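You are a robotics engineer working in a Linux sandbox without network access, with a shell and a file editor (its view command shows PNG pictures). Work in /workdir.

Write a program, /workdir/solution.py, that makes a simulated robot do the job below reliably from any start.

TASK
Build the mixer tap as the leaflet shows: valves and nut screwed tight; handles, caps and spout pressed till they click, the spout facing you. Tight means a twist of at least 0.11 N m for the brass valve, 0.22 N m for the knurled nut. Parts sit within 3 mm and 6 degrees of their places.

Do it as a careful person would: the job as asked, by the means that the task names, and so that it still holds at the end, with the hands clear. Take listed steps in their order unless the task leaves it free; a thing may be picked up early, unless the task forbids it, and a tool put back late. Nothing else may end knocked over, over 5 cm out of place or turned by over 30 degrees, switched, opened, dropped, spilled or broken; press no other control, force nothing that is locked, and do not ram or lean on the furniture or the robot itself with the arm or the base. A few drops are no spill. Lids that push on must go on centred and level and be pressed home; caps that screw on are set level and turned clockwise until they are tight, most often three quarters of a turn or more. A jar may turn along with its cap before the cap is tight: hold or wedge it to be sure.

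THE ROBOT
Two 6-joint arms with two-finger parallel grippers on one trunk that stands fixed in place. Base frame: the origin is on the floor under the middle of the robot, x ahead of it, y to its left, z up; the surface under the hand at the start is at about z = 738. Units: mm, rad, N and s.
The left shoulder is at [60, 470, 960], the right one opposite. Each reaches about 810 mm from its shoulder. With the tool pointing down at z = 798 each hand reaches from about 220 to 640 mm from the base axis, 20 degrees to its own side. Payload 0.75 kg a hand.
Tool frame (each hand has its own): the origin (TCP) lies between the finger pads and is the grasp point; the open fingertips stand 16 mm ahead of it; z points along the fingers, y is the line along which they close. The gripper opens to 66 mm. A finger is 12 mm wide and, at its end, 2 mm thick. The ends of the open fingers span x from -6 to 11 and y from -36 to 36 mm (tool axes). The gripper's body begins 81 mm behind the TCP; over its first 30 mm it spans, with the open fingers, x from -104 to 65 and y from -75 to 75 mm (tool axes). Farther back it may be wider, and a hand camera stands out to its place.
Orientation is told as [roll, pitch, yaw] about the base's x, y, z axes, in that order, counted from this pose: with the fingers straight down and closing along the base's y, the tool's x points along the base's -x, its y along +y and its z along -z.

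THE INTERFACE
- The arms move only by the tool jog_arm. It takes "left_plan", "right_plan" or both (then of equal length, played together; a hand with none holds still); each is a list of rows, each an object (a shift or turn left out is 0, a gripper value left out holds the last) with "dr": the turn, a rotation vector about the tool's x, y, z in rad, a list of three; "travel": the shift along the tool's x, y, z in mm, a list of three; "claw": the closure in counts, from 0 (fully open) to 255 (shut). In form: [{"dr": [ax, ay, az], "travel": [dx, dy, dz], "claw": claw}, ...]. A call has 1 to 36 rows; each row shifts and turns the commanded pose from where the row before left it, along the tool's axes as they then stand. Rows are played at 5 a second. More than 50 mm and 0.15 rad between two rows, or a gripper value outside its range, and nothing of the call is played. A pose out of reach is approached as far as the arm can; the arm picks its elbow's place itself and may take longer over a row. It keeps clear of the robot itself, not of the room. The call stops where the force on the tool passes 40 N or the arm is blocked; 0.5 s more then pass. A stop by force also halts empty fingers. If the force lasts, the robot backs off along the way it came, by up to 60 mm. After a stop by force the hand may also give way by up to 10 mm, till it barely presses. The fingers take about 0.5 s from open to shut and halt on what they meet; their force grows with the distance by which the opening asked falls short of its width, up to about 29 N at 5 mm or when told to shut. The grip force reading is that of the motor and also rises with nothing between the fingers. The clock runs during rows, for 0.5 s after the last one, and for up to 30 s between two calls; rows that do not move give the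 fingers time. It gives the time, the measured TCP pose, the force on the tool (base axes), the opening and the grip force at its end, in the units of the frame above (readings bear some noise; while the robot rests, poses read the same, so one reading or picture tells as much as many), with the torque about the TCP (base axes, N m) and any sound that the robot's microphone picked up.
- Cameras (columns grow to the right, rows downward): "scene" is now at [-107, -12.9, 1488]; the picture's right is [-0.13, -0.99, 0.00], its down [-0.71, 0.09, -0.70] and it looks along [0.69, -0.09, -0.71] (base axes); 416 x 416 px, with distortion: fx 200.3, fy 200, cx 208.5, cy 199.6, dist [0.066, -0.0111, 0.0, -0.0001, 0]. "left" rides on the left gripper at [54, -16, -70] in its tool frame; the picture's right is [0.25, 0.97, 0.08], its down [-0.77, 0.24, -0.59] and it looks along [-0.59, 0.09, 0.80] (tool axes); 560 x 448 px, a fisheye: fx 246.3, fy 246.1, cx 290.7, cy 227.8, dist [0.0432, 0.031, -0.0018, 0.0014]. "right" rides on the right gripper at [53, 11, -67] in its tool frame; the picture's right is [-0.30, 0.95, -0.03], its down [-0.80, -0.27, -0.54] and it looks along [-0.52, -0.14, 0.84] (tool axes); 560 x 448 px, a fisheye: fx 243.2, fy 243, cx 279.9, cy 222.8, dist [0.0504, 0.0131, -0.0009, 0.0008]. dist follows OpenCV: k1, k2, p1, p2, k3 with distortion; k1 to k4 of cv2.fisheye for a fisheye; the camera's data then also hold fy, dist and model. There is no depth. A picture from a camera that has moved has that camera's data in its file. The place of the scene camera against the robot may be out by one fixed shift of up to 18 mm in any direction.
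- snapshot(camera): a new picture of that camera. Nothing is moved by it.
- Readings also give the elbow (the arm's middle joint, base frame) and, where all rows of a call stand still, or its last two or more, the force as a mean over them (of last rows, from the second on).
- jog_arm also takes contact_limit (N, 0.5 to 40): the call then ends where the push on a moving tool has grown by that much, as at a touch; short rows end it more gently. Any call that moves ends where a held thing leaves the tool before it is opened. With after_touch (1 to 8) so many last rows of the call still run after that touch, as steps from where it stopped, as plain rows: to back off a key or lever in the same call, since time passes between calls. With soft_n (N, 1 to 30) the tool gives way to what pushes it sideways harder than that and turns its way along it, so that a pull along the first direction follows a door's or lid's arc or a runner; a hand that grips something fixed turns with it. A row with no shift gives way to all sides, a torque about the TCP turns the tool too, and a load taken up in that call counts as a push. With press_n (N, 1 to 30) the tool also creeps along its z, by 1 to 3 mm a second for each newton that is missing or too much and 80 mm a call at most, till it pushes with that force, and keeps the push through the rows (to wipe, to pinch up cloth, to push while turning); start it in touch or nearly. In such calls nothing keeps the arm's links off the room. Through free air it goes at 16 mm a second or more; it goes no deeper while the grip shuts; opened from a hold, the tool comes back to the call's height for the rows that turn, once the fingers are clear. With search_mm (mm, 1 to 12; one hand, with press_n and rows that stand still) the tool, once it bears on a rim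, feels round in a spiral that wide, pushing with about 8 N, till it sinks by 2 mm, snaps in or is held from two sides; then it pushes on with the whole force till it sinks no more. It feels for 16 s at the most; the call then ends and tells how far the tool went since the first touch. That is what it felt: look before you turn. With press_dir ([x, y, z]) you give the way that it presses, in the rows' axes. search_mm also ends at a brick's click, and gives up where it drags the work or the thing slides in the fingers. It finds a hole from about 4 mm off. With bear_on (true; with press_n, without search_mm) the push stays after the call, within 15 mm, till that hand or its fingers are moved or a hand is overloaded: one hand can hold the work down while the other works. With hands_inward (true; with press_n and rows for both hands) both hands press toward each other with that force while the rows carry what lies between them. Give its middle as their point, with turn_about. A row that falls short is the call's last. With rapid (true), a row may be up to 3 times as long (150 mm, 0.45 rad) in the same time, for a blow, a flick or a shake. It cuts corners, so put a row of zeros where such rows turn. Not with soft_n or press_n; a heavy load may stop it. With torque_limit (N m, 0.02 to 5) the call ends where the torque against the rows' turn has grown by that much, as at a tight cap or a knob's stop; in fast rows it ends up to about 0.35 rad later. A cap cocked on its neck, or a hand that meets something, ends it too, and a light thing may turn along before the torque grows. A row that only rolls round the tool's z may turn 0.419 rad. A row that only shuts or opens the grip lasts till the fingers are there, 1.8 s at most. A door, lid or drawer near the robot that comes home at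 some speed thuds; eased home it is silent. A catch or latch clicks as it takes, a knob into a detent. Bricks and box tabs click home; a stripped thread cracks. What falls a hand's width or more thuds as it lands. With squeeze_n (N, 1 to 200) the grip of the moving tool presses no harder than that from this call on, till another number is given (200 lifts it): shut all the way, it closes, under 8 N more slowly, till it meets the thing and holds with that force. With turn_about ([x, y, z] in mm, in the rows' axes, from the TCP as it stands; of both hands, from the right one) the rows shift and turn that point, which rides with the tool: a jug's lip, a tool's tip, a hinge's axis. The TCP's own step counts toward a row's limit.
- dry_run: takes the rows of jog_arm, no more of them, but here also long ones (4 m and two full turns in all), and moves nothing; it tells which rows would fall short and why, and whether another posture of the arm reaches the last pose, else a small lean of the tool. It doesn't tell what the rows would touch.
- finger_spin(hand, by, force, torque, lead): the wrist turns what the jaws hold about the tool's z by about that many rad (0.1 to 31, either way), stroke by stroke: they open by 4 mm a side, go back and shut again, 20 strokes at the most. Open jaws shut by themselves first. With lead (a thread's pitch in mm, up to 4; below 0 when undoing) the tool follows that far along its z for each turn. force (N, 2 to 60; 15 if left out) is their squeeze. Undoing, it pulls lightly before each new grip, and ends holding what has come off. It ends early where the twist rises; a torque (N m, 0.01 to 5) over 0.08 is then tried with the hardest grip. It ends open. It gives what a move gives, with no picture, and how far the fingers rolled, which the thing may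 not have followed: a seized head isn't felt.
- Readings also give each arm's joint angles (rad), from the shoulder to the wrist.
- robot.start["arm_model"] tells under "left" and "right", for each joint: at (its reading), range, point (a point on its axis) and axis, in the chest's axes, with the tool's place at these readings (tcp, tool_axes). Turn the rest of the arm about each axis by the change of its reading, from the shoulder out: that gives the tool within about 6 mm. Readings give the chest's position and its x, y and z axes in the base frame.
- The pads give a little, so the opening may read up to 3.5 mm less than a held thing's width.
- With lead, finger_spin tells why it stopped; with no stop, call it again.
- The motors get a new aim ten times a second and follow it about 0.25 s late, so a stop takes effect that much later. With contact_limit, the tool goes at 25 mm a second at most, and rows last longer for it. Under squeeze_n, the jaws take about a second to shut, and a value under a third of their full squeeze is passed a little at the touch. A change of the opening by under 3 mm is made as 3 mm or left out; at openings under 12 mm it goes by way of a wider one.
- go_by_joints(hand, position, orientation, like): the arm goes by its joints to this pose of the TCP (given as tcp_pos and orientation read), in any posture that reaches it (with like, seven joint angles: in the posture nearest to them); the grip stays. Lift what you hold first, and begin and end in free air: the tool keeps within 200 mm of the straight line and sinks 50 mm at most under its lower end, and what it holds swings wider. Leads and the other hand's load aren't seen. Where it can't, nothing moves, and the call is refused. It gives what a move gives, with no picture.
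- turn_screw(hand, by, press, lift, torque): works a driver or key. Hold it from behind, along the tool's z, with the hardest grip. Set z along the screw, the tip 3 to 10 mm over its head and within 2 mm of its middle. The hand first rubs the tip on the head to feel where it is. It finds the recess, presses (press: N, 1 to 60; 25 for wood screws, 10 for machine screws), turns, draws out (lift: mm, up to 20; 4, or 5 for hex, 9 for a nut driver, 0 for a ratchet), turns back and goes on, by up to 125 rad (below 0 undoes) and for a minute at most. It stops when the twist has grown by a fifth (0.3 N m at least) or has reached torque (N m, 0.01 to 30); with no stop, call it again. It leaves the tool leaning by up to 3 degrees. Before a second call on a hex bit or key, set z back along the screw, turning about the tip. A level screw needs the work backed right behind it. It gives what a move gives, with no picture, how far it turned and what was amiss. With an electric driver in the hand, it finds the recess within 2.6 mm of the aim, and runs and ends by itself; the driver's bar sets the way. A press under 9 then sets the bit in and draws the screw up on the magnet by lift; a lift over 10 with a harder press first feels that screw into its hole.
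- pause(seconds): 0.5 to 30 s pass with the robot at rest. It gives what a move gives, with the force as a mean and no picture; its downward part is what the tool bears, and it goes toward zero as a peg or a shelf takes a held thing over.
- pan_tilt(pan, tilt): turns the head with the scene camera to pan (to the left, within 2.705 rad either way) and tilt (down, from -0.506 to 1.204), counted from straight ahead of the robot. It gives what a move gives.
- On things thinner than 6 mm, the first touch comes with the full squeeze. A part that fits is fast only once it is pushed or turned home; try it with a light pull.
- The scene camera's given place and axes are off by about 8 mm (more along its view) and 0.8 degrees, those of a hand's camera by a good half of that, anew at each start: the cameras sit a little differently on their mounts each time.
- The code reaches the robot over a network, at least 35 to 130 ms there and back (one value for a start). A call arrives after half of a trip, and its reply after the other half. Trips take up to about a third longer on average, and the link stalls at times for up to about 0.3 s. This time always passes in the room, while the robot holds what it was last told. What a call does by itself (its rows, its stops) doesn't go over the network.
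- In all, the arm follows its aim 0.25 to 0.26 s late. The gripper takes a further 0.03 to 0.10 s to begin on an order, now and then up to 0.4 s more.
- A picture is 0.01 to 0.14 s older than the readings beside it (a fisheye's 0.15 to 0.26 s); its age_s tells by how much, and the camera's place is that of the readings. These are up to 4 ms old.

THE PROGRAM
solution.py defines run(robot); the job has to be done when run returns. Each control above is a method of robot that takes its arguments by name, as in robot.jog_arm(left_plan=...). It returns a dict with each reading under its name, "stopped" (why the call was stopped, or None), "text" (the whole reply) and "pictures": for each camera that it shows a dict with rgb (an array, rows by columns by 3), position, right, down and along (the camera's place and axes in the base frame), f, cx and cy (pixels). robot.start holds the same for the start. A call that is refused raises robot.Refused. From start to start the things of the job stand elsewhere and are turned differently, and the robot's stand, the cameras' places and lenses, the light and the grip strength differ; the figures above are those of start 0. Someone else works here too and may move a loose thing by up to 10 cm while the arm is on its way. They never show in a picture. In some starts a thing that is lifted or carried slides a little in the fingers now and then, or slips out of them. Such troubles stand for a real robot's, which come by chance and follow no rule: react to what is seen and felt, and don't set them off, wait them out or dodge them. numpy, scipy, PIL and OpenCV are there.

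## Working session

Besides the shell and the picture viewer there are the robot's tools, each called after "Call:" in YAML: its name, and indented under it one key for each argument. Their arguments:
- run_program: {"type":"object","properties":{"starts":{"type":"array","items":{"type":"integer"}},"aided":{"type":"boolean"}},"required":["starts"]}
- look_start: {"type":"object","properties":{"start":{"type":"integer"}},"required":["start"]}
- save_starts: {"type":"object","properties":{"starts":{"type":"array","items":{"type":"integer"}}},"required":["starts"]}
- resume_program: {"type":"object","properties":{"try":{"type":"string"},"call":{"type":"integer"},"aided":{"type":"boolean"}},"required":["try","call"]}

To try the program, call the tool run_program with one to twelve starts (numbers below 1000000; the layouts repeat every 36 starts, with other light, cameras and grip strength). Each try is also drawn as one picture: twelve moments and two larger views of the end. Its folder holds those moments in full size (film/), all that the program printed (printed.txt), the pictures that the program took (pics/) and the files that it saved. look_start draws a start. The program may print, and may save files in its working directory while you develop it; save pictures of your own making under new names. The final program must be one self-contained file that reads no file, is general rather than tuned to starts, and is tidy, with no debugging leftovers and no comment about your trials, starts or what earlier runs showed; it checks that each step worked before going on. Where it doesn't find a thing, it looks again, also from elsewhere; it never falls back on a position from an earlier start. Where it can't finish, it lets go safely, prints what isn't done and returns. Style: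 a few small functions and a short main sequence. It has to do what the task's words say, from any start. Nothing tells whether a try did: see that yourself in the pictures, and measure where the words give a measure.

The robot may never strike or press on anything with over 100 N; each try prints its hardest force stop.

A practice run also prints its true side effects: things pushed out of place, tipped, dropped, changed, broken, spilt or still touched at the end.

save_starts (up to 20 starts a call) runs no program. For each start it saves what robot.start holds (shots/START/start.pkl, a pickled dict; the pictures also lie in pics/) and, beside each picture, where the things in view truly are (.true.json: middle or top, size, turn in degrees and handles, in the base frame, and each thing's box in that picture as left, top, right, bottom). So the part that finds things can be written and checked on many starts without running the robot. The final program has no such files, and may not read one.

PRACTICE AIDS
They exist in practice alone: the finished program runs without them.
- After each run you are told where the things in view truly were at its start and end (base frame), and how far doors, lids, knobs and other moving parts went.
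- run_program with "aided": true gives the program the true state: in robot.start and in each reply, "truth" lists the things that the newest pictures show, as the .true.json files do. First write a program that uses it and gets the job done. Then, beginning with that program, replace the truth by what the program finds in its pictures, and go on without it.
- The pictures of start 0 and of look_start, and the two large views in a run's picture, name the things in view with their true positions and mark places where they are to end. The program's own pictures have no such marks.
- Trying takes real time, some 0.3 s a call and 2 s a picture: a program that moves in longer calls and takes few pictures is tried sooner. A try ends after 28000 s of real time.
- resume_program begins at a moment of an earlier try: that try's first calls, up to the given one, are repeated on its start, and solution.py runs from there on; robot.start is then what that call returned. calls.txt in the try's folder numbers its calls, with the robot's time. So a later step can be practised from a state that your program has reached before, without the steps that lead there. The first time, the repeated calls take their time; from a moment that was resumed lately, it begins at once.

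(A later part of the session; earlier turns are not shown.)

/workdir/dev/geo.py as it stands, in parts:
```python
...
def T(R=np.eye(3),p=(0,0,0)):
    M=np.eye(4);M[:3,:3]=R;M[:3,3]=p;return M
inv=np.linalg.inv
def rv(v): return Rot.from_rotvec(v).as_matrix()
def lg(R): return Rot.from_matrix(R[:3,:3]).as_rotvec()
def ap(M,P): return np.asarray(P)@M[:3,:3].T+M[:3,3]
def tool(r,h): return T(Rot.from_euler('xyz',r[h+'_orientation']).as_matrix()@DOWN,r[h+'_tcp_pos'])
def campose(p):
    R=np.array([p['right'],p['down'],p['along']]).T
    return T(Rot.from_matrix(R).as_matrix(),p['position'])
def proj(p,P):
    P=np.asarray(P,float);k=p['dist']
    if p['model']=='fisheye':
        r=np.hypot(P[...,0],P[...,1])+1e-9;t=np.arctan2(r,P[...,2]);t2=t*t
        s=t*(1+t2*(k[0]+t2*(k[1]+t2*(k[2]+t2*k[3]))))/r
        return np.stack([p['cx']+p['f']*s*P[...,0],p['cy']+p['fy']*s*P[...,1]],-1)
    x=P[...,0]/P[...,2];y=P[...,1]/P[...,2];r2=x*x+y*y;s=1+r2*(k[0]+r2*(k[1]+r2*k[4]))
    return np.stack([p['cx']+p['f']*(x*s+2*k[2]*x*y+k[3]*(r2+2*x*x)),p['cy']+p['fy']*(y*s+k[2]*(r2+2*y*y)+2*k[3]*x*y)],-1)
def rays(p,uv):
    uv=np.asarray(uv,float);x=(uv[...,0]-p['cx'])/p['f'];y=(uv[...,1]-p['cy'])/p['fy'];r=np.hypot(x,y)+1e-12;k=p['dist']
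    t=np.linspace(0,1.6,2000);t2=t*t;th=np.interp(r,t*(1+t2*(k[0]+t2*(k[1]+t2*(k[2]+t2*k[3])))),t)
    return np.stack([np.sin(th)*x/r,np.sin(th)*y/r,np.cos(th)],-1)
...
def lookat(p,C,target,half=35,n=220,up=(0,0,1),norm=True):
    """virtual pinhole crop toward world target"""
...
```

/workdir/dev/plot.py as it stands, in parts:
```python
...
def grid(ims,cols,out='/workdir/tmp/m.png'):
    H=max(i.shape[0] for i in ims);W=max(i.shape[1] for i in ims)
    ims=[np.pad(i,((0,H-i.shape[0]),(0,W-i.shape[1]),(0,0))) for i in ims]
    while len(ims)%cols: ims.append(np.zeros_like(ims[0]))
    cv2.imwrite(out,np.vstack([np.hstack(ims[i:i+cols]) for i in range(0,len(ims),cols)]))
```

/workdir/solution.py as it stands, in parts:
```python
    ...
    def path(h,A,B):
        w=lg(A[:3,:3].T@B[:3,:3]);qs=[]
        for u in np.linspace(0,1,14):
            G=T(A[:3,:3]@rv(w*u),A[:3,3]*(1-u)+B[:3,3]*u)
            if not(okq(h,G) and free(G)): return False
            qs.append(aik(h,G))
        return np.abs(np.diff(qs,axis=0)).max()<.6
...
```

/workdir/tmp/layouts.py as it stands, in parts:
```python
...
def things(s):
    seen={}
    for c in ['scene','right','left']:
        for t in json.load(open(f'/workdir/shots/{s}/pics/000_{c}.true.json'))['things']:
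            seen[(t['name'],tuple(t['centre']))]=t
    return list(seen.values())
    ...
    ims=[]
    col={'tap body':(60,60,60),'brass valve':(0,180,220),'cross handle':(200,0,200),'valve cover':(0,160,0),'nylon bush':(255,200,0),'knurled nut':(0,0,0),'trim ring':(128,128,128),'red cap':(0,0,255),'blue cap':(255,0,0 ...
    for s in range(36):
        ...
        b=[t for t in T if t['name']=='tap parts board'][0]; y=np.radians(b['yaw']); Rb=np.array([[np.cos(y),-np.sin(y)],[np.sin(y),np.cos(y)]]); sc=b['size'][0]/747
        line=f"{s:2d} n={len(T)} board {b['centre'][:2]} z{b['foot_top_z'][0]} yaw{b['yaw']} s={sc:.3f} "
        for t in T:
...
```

View /workdir/tmp/m.png

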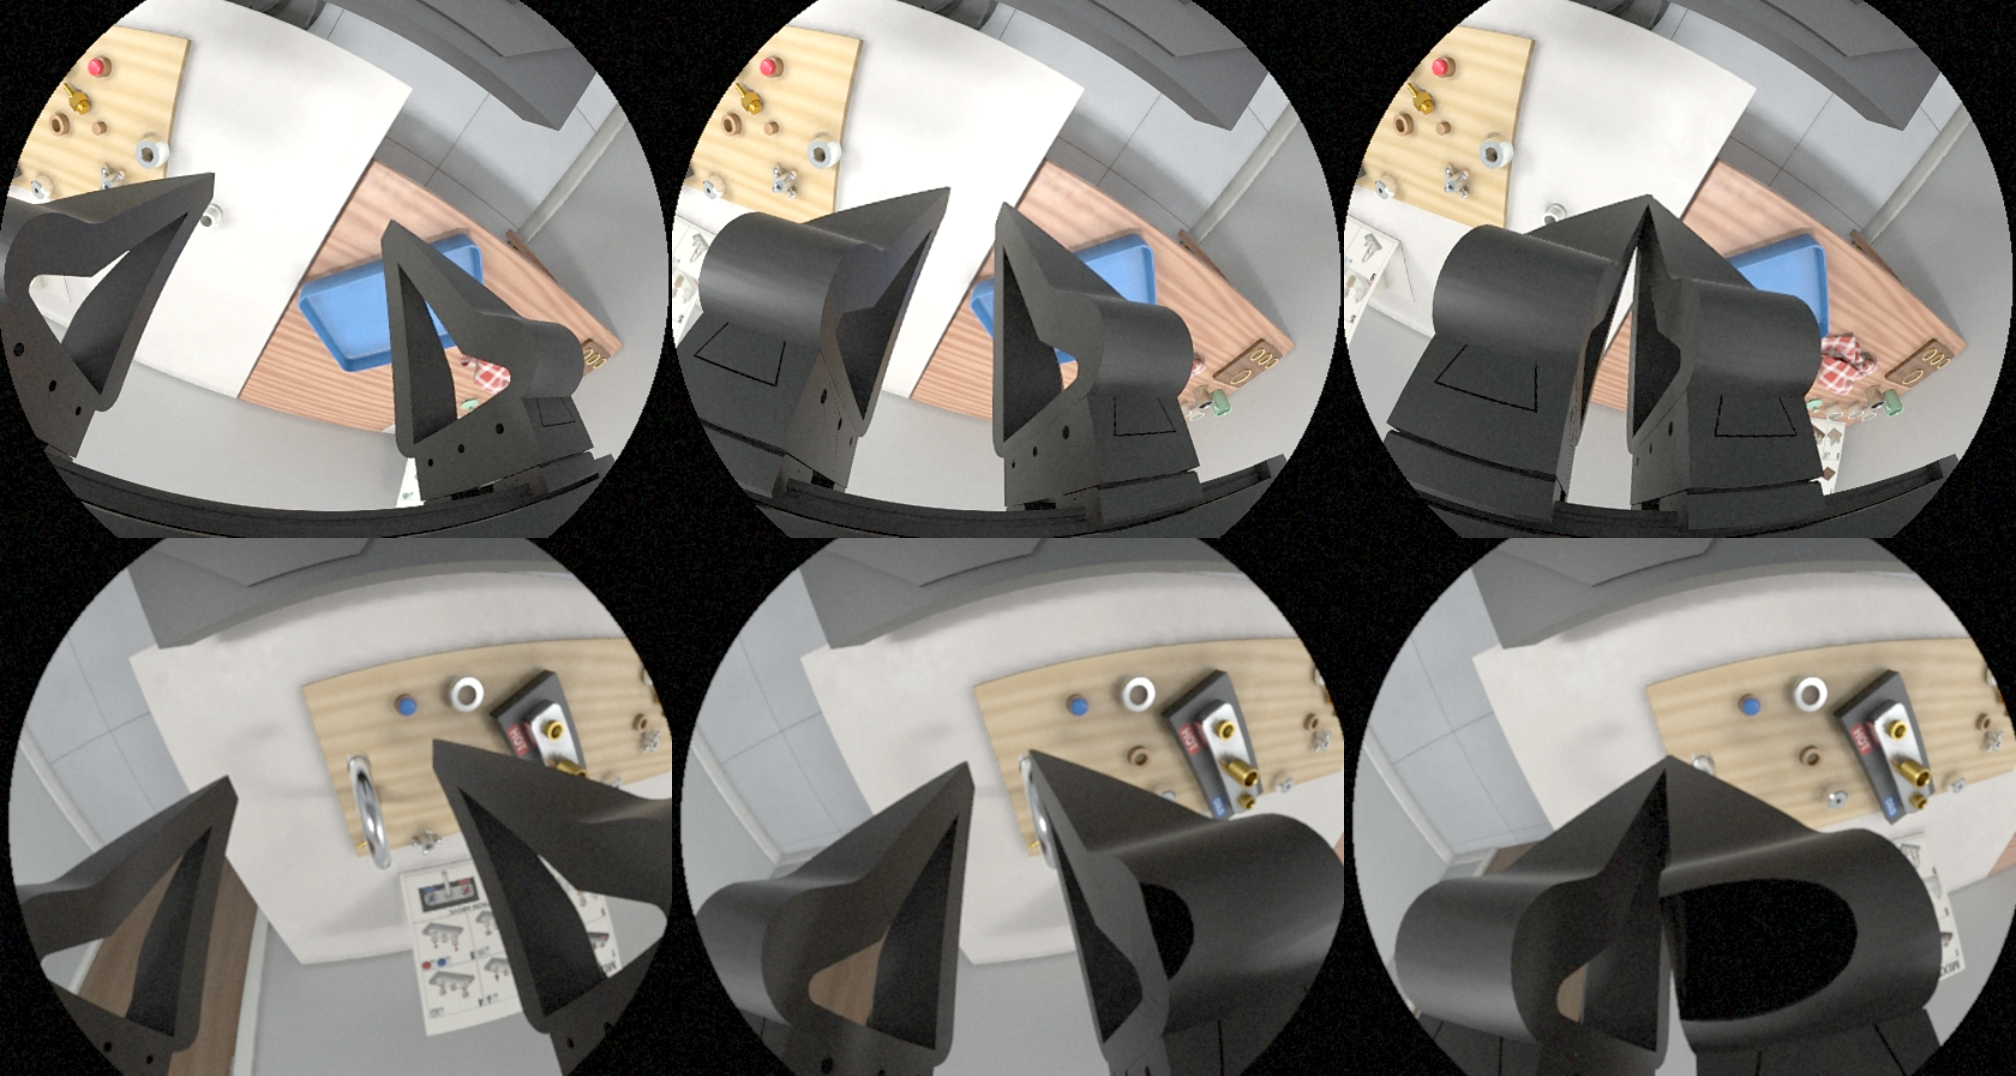

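```bash
cd /workdir && cat > dev/edge.py <<'E'
from geo import *
def se3(x): return T(rv(x[:3]),x[3:6])
def unse3(M): return np.r_[lg(M),M[:3,3]]
def prep(p):
    im=cv2.GaussianBlur(p['rgb'].astype('f4'),(0,0),.6)
    return im
def sample(im,uv,interp=cv2.INTER_LINEAR):
    uv=uv.astype('f4');s=uv.shape[:-1];uv=uv.reshape(s[0],-1,2)
    return cv2.remap(im,uv,None,interp,borderMode=cv2.BORDER_CONSTANT).reshape(s+im.shape[2:])
def peaks(im,uv,n,reach,K=4,sign=None):
    """edge candidates along normals: offsets [N,K], strengths [N,K]"""
    o=np.arange(-reach-1.5,reach+1.6,.5);t=n[:,::-1]*[1,-1]
    P=sample(im,uv[:,None,None]+o[None,:,None,None]*n[:,None,None]+np.array([-1.5,0,1.5])[None,None,:,None]*t[:,None,None],cv2.INTER_CUBIC)
    m=P.mean(2);lev=m.mean((1,2))[:,None]+15
    d=m[:,4:]-m[:,:-4];l=d.mean(2);g=np.sqrt(l*l+4*d.var(2))/lev
    a=(P[:,2:-2,2]-P[:,2:-2,0]).mean(2)/1.5/lev
    pk=(g[:,1:-1]>g[:,:-2])&(g[:,1:-1]>=g[:,2:])
    if sign is not None: pk&=(l[:,1:-1]*np.asarray(sign).reshape(-1,1)>=0)
    s=np.where(pk,np.maximum(g-.7*np.abs(a),0)[:,1:-1],0)
    sub=o[3:-3]+.25*(g[:,:-2]-g[:,2:])/np.minimum(g[:,:-2]+g[:,2:]-2*g[:,1:-1],-1e-6)*pk
    I=np.argsort(-s,1)[:,:K]
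    return np.take_along_axis(sub,I,1),np.take_along_axis(s,I,1)
def normals(p,P,Tn):
    uv=proj(p,P);t=proj(p,P+.2*Tn)-uv;t/=np.linalg.norm(t,axis=1)[:,None]+1e-12
    return uv,t[:,::-1]*[1,-1]
def seg(a,b,n,m=0.03):
    a=np.array(a,float);b=np.array(b,float);u=np.linspace(m,1-m,n)[:,None]
    return np.hstack([a+(b-a)*u,np.tile((b-a)/np.linalg.norm(b-a),(n,1))])
def infield(p,uv,lim=1.08):
    H,W=p['rgb'].shape[:2]
    ok=(uv[:,0]>4)&(uv[:,0]<W-5)&(uv[:,1]>4)&(uv[:,1]<H-5)
    return ok&(np.hypot(uv[:,0]-p['cx'],uv[:,1]-p['cy'])<lim*p['f']) if p['model']=='fisheye' else ok
E
cat > tmp/a.py <<'E'
import sys;sys.path.insert(0,'/workdir/dev')
from edge import *;from plot import *
F={}
for s in (0,3,5,10,16,28):
    D=pickle.load(open(f'runs/007_start{s}/log.pkl','rb'))
    for h in('left','right'):
        E=[e for e in D['pics'] if e['h']==h]
        X=np.mean([unse3(inv(tool(e['r'],h))@campose(e['pic'])) for e in E],0)
        F[s,h]=(se3(X),[(e['pic'],e['r'][h+'_width']) for e in E[:6]])
        p=E[0]['pic'];m=np.mean([e['pic']['rgb'].mean(2) for e in E],0);v,u=np.mgrid[:448,:560];r=np.hypot(u-p['cx'],v-p['cy']).astype(int)
        pr=np.bincount(r[:200].ravel(),m[:200].ravel())/np.maximum(1,np.bincount(r[:200].ravel()));k=np.argmin(np.diff(pr)[200:])+200
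        print(s,h,p['f'],k,k/p['f'],np.arccos(rays(p,[p['cx']+k,p['cy']])[2]))
pickle.dump(F,open('tmp/fingers.pkl','wb'))
X,E=F[28,'left']
obs={'A':[(0,-1,213,173),(0,1,391,219),(3,-1,276,187),(3,1,332,202)],'B':[(0,-1,213,193),(0,1,382,243),(3,-1,277,205),(3,1,325,220)],'C':[(0,-1,118,400),(0,1,397,445),(3,-1,198,425),(3,1,322,440)],'D':[(0,1,528,322),(3,-1,116,222),(3,1,456,300)]}
for k,o in obs.items():
    f=lambda x:np.concatenate([proj(E[i][0],ap(inv(X),[x[0],x[3]+sg*(x[1]+E[i][1]/2),x[2]]))-np.array([u,v])/1.2 for i,sg,u,v in o])
    s=least_squares(f,[0,0,0,0.]);print(k,s.x,s.fun)
E
python3 tmp/a.py
```

```text
0 left 246.3 304 1.2342671538773853 1.119319220501257
0 right 243.2 295 1.2129934210526316 1.1191288897909604
3 left 230.2 280 1.2163336229365769 1.1198865816193122
3 right 261.7 303 1.157814291173099 1.117588399551214
5 left 241.8 287 1.1869313482216708 1.1183314436259737
5 right 225.7 279 1.2361541869738593 1.1170382742506
10 left 252.7 302 1.1950929956470122 1.1178783956378593
10 right 249.1 311 1.2484945804897631 1.117133263978784
16 left 235.0 280 1.1914893617021276 1.1198104163020504
16 right 238.5 279 1.169811320754717 1.1165211198995173
28 left 232.3 279 1.20103314679294 1.1168617900734101
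28 right 229.9 279 1.2135711178773378 1.1167235768594486
A [ 5.46  0.96 24.06 -4.62] [ 0.06 -0.1  -0.04  0.27 -0.05  0.05  0.02 -0.21]
B [-0.93 -0.43 20.28 -4.07] [ 0.    0.87  1.58 -4.68 -0.88  2.88 -0.37  0.68]
C [-29.33   7.45 -46.29  -3.6 ] [-0.19  0.25 -0.12  0.12  0.54 -1.91 -0.04  1.67]
D [ 19.6   22.13 -33.27  -5.56] [ 0.48 -1.93 -0.03  0.13 -0.35  1.44]
```

```bash
cd /workdir && cat > tmp/fing.py <<'E'
import sys;sys.path.insert(0,'/workdir/dev')
from edge import *;from plot import *
F=pickle.load(open('tmp/fingers.pkl','rb'))
V0=np.array([[5.5,1,24],[19.6,22.1,-33.3],[5.5,0,24],[-3,0,24],[-3,0,24],[-29,7.4,-46]])-[0,0,8]
def pts(V,w,sg):
    S=np.vstack([seg(V[0],V[1],14,.04)[:11],seg(V[2],V[3],4,.2),seg(V[4],V[5],16,.03)])
    S[:,1]+=w/2;S[:,[1,4]]*=sg
    return S,np.r_[np.full(11,1),np.full(4,-1),np.full(16,-1)]*sg,np.r_[np.zeros(11),np.ones(4),np.full(16,2)]
def coarse(X,E,V):
    best=None;g=np.arange(-14,15,1.);D=np.array(np.meshgrid(g,g,np.arange(-16,17,2.))).reshape(3,-1).T;sc=0
    for p,w in E[:3:2]:
        im=np.log(cv2.GaussianBlur(p['rgb'].mean(2).astype('f4'),(0,0),1.5)+10)
        for sg in(-1,1):
            S,sn,_=pts(V,w,sg);Xi=inv(X);uv,n=normals(p,ap(Xi,S[:,:3]),S[:,3:]@X[:3,:3])
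            U=proj(p,ap(Xi,S[None,:,:3]-D[:,None]))
            sc=sc+(np.clip(sample(im,U+3*n)-sample(im,U-3*n),-1,1)*sn).sum(1)
    k=np.argmax(np.abs(sc));return D[k],np.sign(sc[k])
keys=list(F);xs={}
for k in keys:
    d,SG=coarse(*F[k],V0);xs[k]=np.r_[0,0,0,d];print(k,d,SG)
def cam(k,x): X=F[k][0];return T(rv(x[:3])@X[:3,:3],X[:3,3]+x[3:])
V=V0.copy()
for it,reach in enumerate((6,4,3,2)):
    obs=[]
    for ki,k in enumerate(keys):
        X=cam(k,xs[k])
        for p,w in F[k][1][:5]:
            im=prep(p)
            for sg in(-1,1):
                S,sn,id_=pts(V,w,sg);uv,n=normals(p,ap(inv(X),S[:,:3]),S[:,3:]@X[:3,:3]);o,s=peaks(im,uv,n,reach,1,sn*SG)
                inner=w/2-sg*X[1,3]>8
                ok=(s[:,0]>.2)&infield(p,uv)&((id_==0)|inner)&(w>10)
                obs.append((ki,p,w,sg,ok,uv+o*n,n,id_))
    def f(z,split=False):
        V=z[:18].reshape(6,3);x=z[18:].reshape(-1,6);r=[];I=[inv(cam(k,x[i])) for i,k in enumerate(keys)];c={}
        for ki,p,w,sg,ok,uv,n,id_ in obs:
            r.append(((proj(p,ap(I[ki],pts(V,w,sg)[0][:,:3]))-uv)*n).sum(1)*ok/.3)
        if split: return np.array(r)*.3
        return np.concatenate(r+[(x/([.006]*3+[3]*3)).ravel(),(V[:,2]-V0[:,2])*[30,30,30,.1,30,30],(V[2:4,0]-V[[0,4],0])*3])
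    s=least_squares(f,np.r_[V.ravel(),np.concatenate([xs[k] for k in keys])],loss='soft_l1',x_scale='jac',max_nfev=8)
    V=s.x[:18].reshape(6,3);xs=dict(zip(keys,s.x[18:].reshape(-1,6)));r=f(s.x,True);print(it,r[r!=0].std(),(r!=0).sum())
print(V)
for k in keys: print(k,np.degrees(xs[k][:3]),xs[k][3:])
for sg in(-1,1):
    R=r[[o[3]==sg for o in obs]];print(R.sum(0)/np.maximum(1,(R!=0).sum(0)))
pickle.dump((V,{k:cam(k,xs[k]) for k in keys}),open('tmp/mounts.pkl','wb'))
E
time python3 tmp/fing.py
```

```text
(0, 'left') [0. 2. 0.] 1.0
(0, 'right') [-4. -1. -4.] 1.0
(3, 'left') [-11.   0.  12.] 1.0
(3, 'right') [-14.  -5.   0.] 1.0
(5, 'left') [-1.  3.  0.] 1.0
(5, 'right') [-2. -2. -6.] 1.0
(10, 'left') [-1.  3.  0.] 1.0
(10, 'right') [2. 1. 2.] 1.0
(16, 'left') [-7. -1.  6.] 1.0
(16, 'right') [-1. -2. -4.] 1.0
(28, 'left') [ 0.  4. -8.] 1.0
(28, 'right') [-5. -2.  4.] 1.0
0 0.9627857110147053 2406
1 0.554889368911213 2387
2 0.33898039092304544 2446
3 0.22129253836336946 2428
[[  6.02   1.72  16.  ]
 [ 17.74  26.75 -41.3 ]
 [  6.21   0.11  15.98]
 [ -3.2   -0.21  15.02]
 [ -3.2   -0.19  16.01]
 [-28.41   6.9  -53.92]]
(0, 'left') [ 0.05 -0.4  -0.43] [ 1.2   1.04 -0.07]
(0, 'right') [-0.29  0.02 -0.21] [-3.07 -1.29 -5.28]
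(3, 'left') [ 0.67  0.43 -0.65] [-10.64  -0.81  10.58]
(3, 'right') [ 0.11 -0.08  0.19] [-16.81  -3.86   8.42]
(5, 'left') [ 0.05  0.01 -0.05] [-0.76  2.77 -0.52]
(5, 'right') [-0.55 -0.23 -0.39] [-1.51 -2.75 -5.99]
(10, 'left') [-0.42 -0.11 -0.37] [-1.26  1.87  1.85]
(10, 'right') [-0.17  0.08  0.17] [1.62 1.32 2.35]
(16, 'left') [-0.15  0.02  0.17] [-6.85 -1.35  6.25]
(16, 'right') [ 0.32  0.07 -0.04] [-1.4  -1.44 -3.6 ]
(28, 'left') [-0.52 -0.05 -0.24] [ 0.    3.49 -7.12]
(28, 'right') [ 0.29 -0.35 -0.3 ] [-4.5  -1.9   2.89]
[ 0.   -0.01 -0.02 -0.01 -0.   -0.    0.01  0.    0.01  0.08  0.08  0.    0.01  0.01  0.01  0.02  0.02  0.04 -0.01  0.03 -0.06 -0.01 -0.04 -0.09 -0.02 -0.09 -0.05 -0.11
 -0.11 -0.11  0.1 ]
[ 0.01 -0.02 -0.01 -0.   -0.03 -0.05 -0.07 -0.03  0.03  0.08  0.07 -0.02  0.01  0.11  0.   -0.03  0.   -0.03 -0.03  0.11  0.03  0.01 -0.01  0.07  0.04  0.03  0.05  0.02
  0.01  0.   -0.18]
real	0m28.679s
user	0m30.042s
sys	0m0.429s
```

```bash
cd /workdir && cat > tmp/w1.py <<'E'
import sys;sys.path.insert(0,'/workdir/dev');sys.path.insert(0,'/workdir/tmp')
from edge import *;from plot import *
from layouts import things
loc={}
for s in range(36):
    th=things(s);b=[t for t in th if t['name']=='tap parts board'][0];sc=b['size'][0]/747
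    rg=sorted([t['centre'] for t in th if t['name'] in('red cap','blue cap')],key=lambda p:-p[1]);yaw=np.arctan2(rg[1][1]-rg[0][1],rg[1][0]-rg[0][0])
    B=T(rv([0,0,yaw]),b['centre'][:2]+[b['foot_top_z'][0]])
    for t in th:
        p=ap(inv(B),t['centre'])/sc;n=t['name']+('R' if t['name']=='trim ring' and p[0]>0 else '')
        if t['tilt'] in(0,90,3) and (t['foot_top_z'][0]>B[2,3]+5 or t is b): loc.setdefault(n,[]).append(np.r_[p,np.array(t['size'])/sc,(np.array(t['foot_top_z'])-B[2,3])/sc,t['yaw']-np.degrees(yaw)])
for n,v in loc.items(): print(n.ljust(16),np.mean(v,0),np.std(v,0))
V,M=pickle.load(open('tmp/mounts.pkl','rb'))
s=5;D=pickle.load(open(f'runs/007_start{s}/log.pkl','rb'))
th=things(s);b=[t for t in th if t['name']=='tap parts board'][0];sc=b['size'][0]/747
B=T(rv([0,0,np.radians(b['yaw'])]),b['centre'][:2]+[b['foot_top_z'][0]+11.6*sc])
ims=[]
for i in (56,57,58,103,104,105,106,107):
  e=D['pics'][i]
  if e['of'][0]!='tap body':continue
  C=tool(e['r'],e['h'])@M[s,e['h']];im,to=lookat(e['pic'],C,e['of'][1],90,480);cv2.putText(im,str(i),(2,12),0,.45,(0,255,255));ims.append(im)
grid(ims,4)
E
python3 tmp/w1.py
```

```text
tap body         [  1.83  -1.99  52.36 248.95 105.39  81.43  11.6   92.91  46.1 ] [28.19 35.06  0.37  0.26  0.25  0.31  0.39  0.37 99.9 ]
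trim ring        [-182.22  -90.62   23.46   44.07   44.07    8.65   19.23   27.74   10.54] [ 1.67  1.63  0.36  0.31  0.31  0.34  0.4   0.38 40.8 ]
valve cover      [-38.3   41.77  24.88  36.46  36.46  26.79  11.58  38.35 111.49] [202.62  82.8    0.44   0.32   0.32   0.23   0.42   0.46 102.68]
trim ringR       [182.   -91.01  23.46  44.07  44.07   8.65  19.23  27.74  -0.04] [0.46 0.41 0.36 0.31 0.31 0.34 0.4  0.38 0.35]
nylon bush       [-303.05  -16.87   24.97   30.81   30.81   26.8    11.57   38.44  129.83] [49.88 73.15  0.39  0.21  0.21  0.22  0.45  0.44 87.57]
brass valve      [27.53 -4.66 22.03 24.34 21.07 51.78 11.58 32.56 86.8 ] [168.44 101.46   0.43   0.33   0.3    0.29   0.41   0.42 107.81]
cross handle     [-21.11  54.82  23.46  53.69  53.69  23.93  11.58  35.41  77.49] [263.42  69.37   0.36   0.28   0.28   0.26   0.42   0.46 103.75]
red cap          [-258.54  -91.01   25.77   20.12   20.12   14.47   18.61   33.06   19.71] [ 0.5   0.36  0.4   0.31  0.31  0.29  0.36  0.42 58.42]
blue cap         [258.59 -91.01  25.77  20.12  20.12  14.47  18.61  33.06  16.48] [ 0.41  0.36  0.4   0.31  0.31  0.29  0.36  0.42 59.07]
knurled nut      [-172.62   13.31   23.31   41.13   41.13   23.5    11.52   34.87  107.33] [200.49  74.26   0.38   0.28   0.28   0.3    0.4    0.32 103.82]
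curved spout     [330.52 -29.59 101.39  24.87 115.16 179.18   9.1  193.62   0.09] [0.44 0.52 0.35 0.24 0.33 0.27 0.33 0.42 0.35]
tap parts board  [ -0.     0.    20.12 747.   287.31  40.2    0.    40.23  -0.04] [0.   0.   0.42 0.   0.32 0.31 0.   0.42 0.35]Traceback (most recent call last):
  File "/workdir/tmp/w1.py", line 20, in <module>
    if e['of'][0]!='tap body':continue
       ~^^^^^^
KeyError: 'of'
```

View /workdir/tmp/m.png

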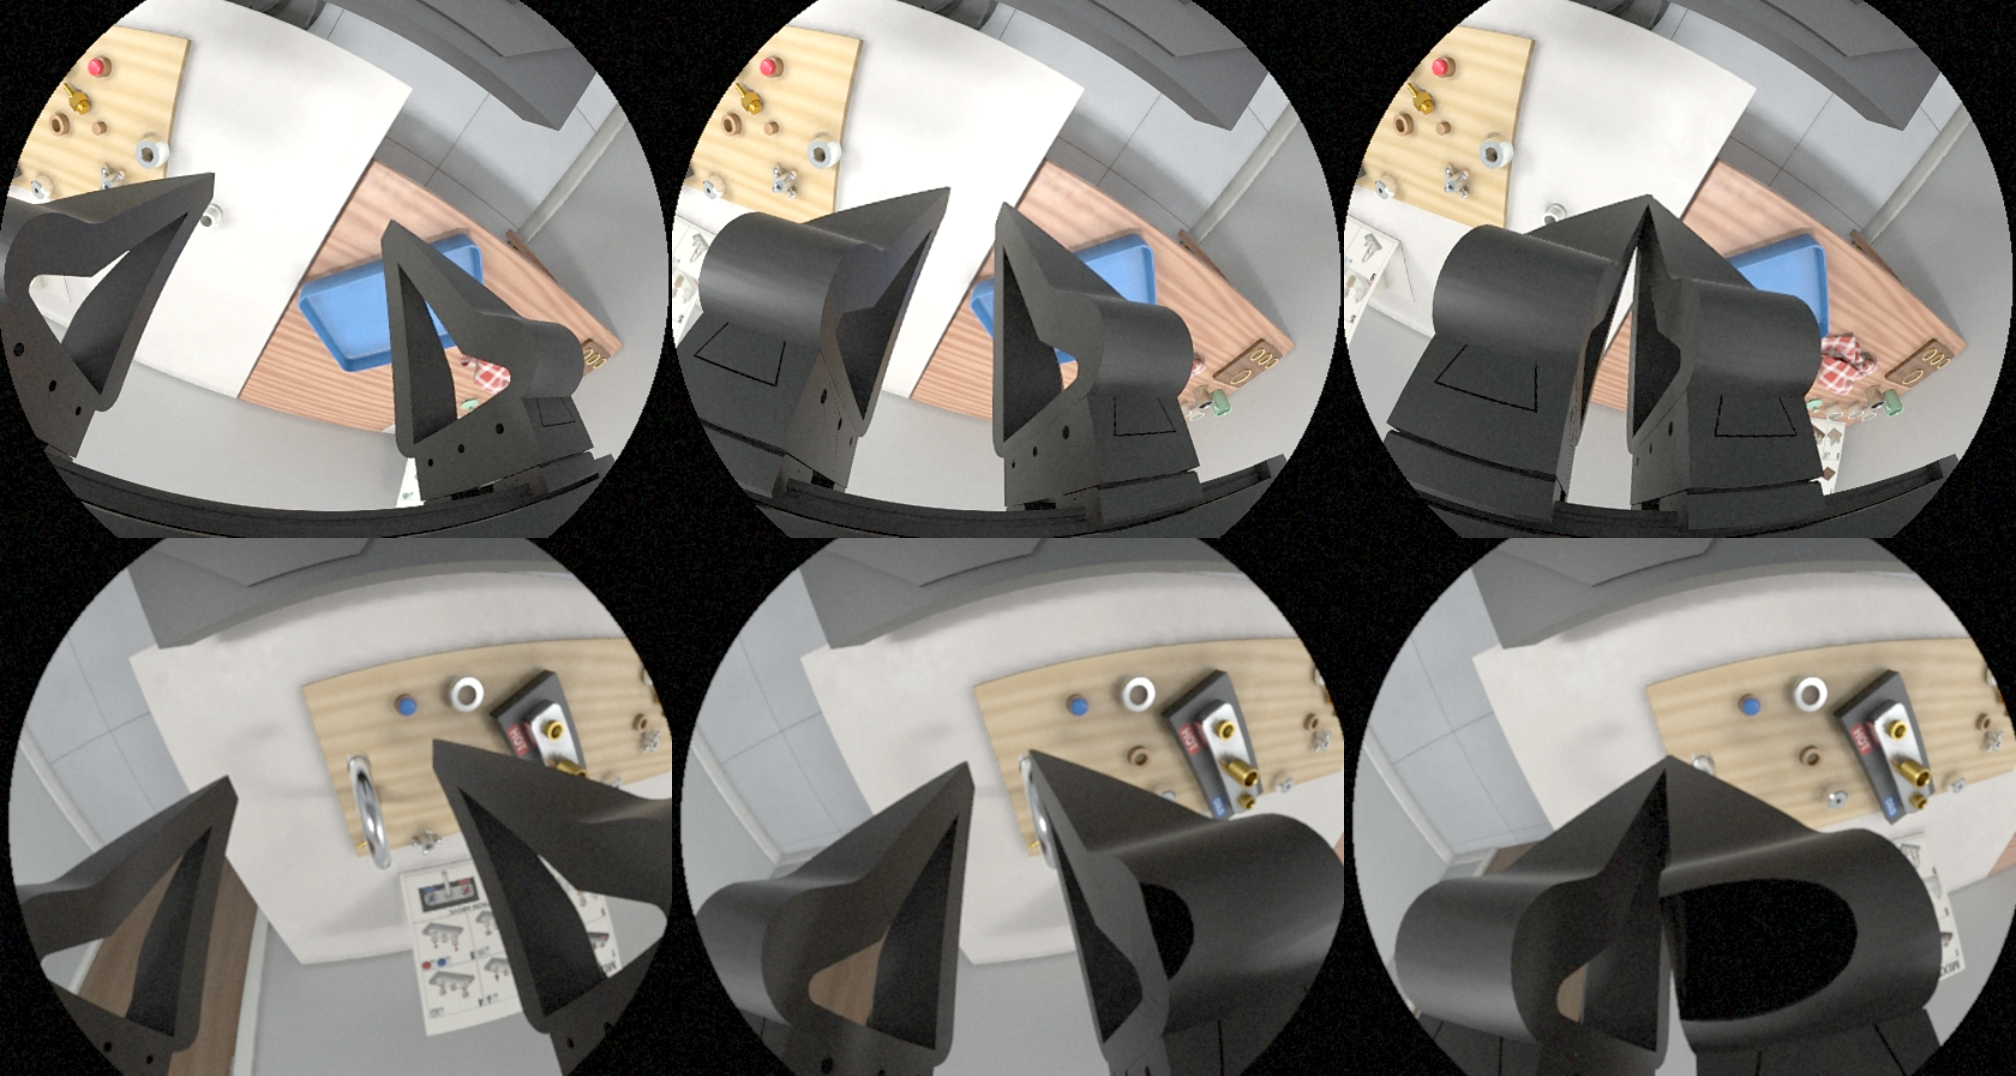

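```bash
cd /workdir && cat >> dev/edge.py <<'E'
FING=np.array([[8,0,16],[8,1.8,16],[-1.5,0,16],[-1.5,1.8,16],[-27,7,-54],[20,27,-41],[22,7,-54],[-22,27,-41]])
FING2=np.array([[16,19,-23],[18,33,-28],[22,42,-42],[24,42,-58],[24,38,-85],[24,7,-85],[-30,7,-85],[-30,40,-85],[-27,7,-50],[-22,40,-42],[-17,19,-23]])
def finger_mask(p,X,w):
    m=np.zeros(p['rgb'].shape[:2],'u1')
    for sg in(-1,1):
        for V in(FING,FING2):
            V=(V+[0,w/2,0])*[1,sg,1];P=ap(inv(X),V);P[:,2]=np.maximum(P[:,2],3)
            h=P[cv2.convexHull((P[:,:2]/P[:,2:]).astype('f4'),returnPoints=False)[:,0]]
            u=np.linspace(0,1,12)[None,:,None];Q=(h[:,None]*(1-u)+np.roll(h,-1,0)[:,None]*u).reshape(-1,3)
            cv2.fillPoly(m,[proj(p,Q).round().astype('i4')],1)
    return cv2.dilate(m,np.ones((7,7),'u1'))
def rect(x0,x1,y0,y1,z,step=8):
    c=[(x0,y0,z),(x1,y0,z),(x1,y1,z),(x0,y1,z)]
    return np.vstack([seg(a,b,max(3,int(np.linalg.norm(np.subtract(a,b))/step)),min(.15,4/np.linalg.norm(np.subtract(a,b)))) for a,b in zip(c,c[1:]+c[:1])])
def circ(x,y,z,r,n=24):
    a=np.arange(n)*2*np.pi/n;return np.c_[x+r*np.cos(a),y+r*np.sin(a),np.full(n,z),-np.sin(a),np.cos(a),np.zeros(n)]
def xf(M,S,sc=1): return np.hstack([ap(M,S[:,:3]*sc),S[:,3:6]@M[:3,:3].T,S[:,6:]])
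def okmask(p,X,w):
    v,u=np.mgrid[:448,:560];m=(rays(p,np.stack([u,v],-1))[...,2]>np.cos(1.09))&(finger_mask(p,X,w)==0);m[:3]=m[-3:]=0;m[:,:3]=m[:,-3:]=0
    return m.astype('f4')
def coarse_rot(p,im,ok,C,S,span=7):
    g=cv2.GaussianBlur(np.log(im+15),(0,0),2.);gx=cv2.Sobel(g,-1,1,0)/8;gy=cv2.Sobel(g,-1,0,1)/8
    A=np.stack([(gx*gx-gy*gy).sum(2),2*(gx*gy).sum(2)],-1);A=A/(np.linalg.norm(A,axis=2,keepdims=True)+.03**2*3)*cv2.erode(ok,np.ones((5,5)))[...,None]
    Sc=xf(inv(C),S);uv,n=normals(p,Sc[:,:3],Sc[:,3:6]);k=Sc[:,2]>.3*np.linalg.norm(Sc[:,:3],axis=1);P=Sc[k,:3];n=n[k];uv=uv[k]
    J=np.stack([(proj(p,P@rv(e*.01))-uv)/.01 for e in np.eye(3)],-1)
    g=np.radians(np.arange(-span,span+.1,.6));W=np.array(np.meshgrid(g,g,g[::2])).reshape(3,-1).T
    U=uv[None]+np.einsum('nij,wj->wni',J,W);sc=(sample(A.astype('f4'),U)*np.c_[n[:,0]**2-n[:,1]**2,2*n[:,0]*n[:,1]]).sum((1,2))
    return C@T(rv(W[np.argmax(sc)]))
def fit_cam(p,im,ok,C,S,prior=(.1,20),reaches=(8,4,2),C0=None):
    C0=C if C0 is None else C0
    for reach in reaches:
        Sc=xf(inv(C),S);uv,n=normals(p,Sc[:,:3],Sc[:,3:6]);k=sample(ok,uv[None])[0]>.9
        if k.sum()<8: return C,np.eye(6),0,9
        P=Sc[k,:3];uv=uv[k];n=n[k]
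        o,s=peaks(im,uv,n,reach);s=s*s/(s*s+.15**2)
        J=np.stack([((proj(p,ap(inv(se3(e*1e-3)),P))-uv)*n).sum(1)/1e-3 for e in np.eye(6)],1);x=np.zeros(6);W0=np.diag(1/np.repeat(prior,3)**2);x0=unse3(inv(C)@C0)
        for sg in np.geomspace(reach*.6,reach*.25,6):
            d=o-(J@x)[:,None];w=s*np.exp(-.5*(d/sg)**2);w/=w.sum(1,keepdims=True)+.15;ws=w.sum(1)
            H=J.T@(J*ws[:,None])/sg**2/4;x+=np.linalg.solve(H+W0,J.T@(w*d).sum(1)/sg**2/4+W0@(x0-x))
        C=C@se3(x)
    return C,H+W0,ws.mean(),np.sqrt((w*d*d).sum()/ws.sum())
def draw(p,C,S,col=(0,255,0),im=None,z=1):
    im=cv2.resize(np.clip(p['rgb'][...,::-1]*(230/np.percentile(p['rgb'],98)),0,255).astype('u1'),None,fx=z,fy=z,interpolation=cv2.INTER_CUBIC) if im is None else im
    for u in (proj(p,ap(inv(C),S[:,:3]))+.5)*z-.5:
        if np.abs(u).max()<4000: cv2.circle(im,tuple(np.round(u*4).astype(int)),3,col,-1,cv2.LINE_AA,2)
    return im
E
cat > tmp/w2.py <<'E'
import sys;sys.path.insert(0,'/workdir/dev');sys.path.insert(0,'/workdir/tmp')
from edge import *;from plot import *
from layouts import things
V,M=pickle.load(open('tmp/mounts.pkl','rb'))
def frames(s):
    th=things(s);b=[t for t in th if t['name']=='tap parts board'][0];sc=b['size'][0]/780
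    rg=sorted([t['centre'] for t in th if t['name'] in('red cap','blue cap')],key=lambda p:-p[1]);yaw=np.arctan2(rg[1][1]-rg[0][1],rg[1][0]-rg[0][0])
    z=np.mean([t['foot_top_z'][0]+12*sc if t is b else t['centre'][2]-t['size'][2]/2 for t in th if t is b or (t['tilt']==0 and t['name'] in('tap body','valve cover','cross handle') and t['foot_top_z'][0]>b['foot_top_z'][0]+5)])
    t=[t for t in th if t['name']=='tap body'][0]
    return sc,T(rv([0,0,yaw]),b['centre'][:2]+[z]),T(rv([0,0,np.radians(t['yaw'])]),t['centre'][:2]+[z])
if __name__=='__main__':
    s=5;D=pickle.load(open(f'runs/007_start{s}/log.pkl','rb'));sc,B,Y=frames(s)
    S=np.vstack([xf(B,rect(-390,390,-150,150,0),sc),xf(Y,rect(-130,130,-55,55,20),sc)])
    out=[]
    for i,e in enumerate(D['pics']):
        if e.get('of')!='board': continue
        h=e['h'];X=T(p=[1.8,0,0])@M[s,h];p=e['pic'];C0=tool(e['r'],h)@X;im=prep(p);ok=okmask(p,X,66)
        C,H,sup,rms=fit_cam(p,im,ok,coarse_rot(p,im,ok,C0,S),S)
        if sup>.5 and np.sqrt(np.diag(inv(H))[3:].sum())<2: out.append((p,C,ok))
    print(len(out))
    def ortho(F,x,y,z,k):
        g=np.stack(np.meshgrid(np.arange(-x,x,1/k),np.arange(y,-y,-1/k),[z]),-1)[:,:,0]*sc;A=[]
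        for p,C,ok in out:
            uv=proj(p,ap(inv(C)@F,g));a=sample(p['rgb'].astype('f4'),uv);a[sample(ok,uv)<.5]=np.nan;A.append(a)
        return np.clip(np.nan_to_num(np.nanmean(A,0))[...,::-1]*1.8,0,255).astype('u1')
    a=np.hstack([ortho(Y,150,70,z,2) for z in(20,45,55)]);b=ortho(B,450,170,12,2)
    cv2.imwrite('tmp/m.png',np.vstack([a,b]))
E
time python3 tmp/w2.py 2>&1 | tail -3
```

```text
44
real	0m12.991s
user	0m10.718s
sys	0m3.564s
```

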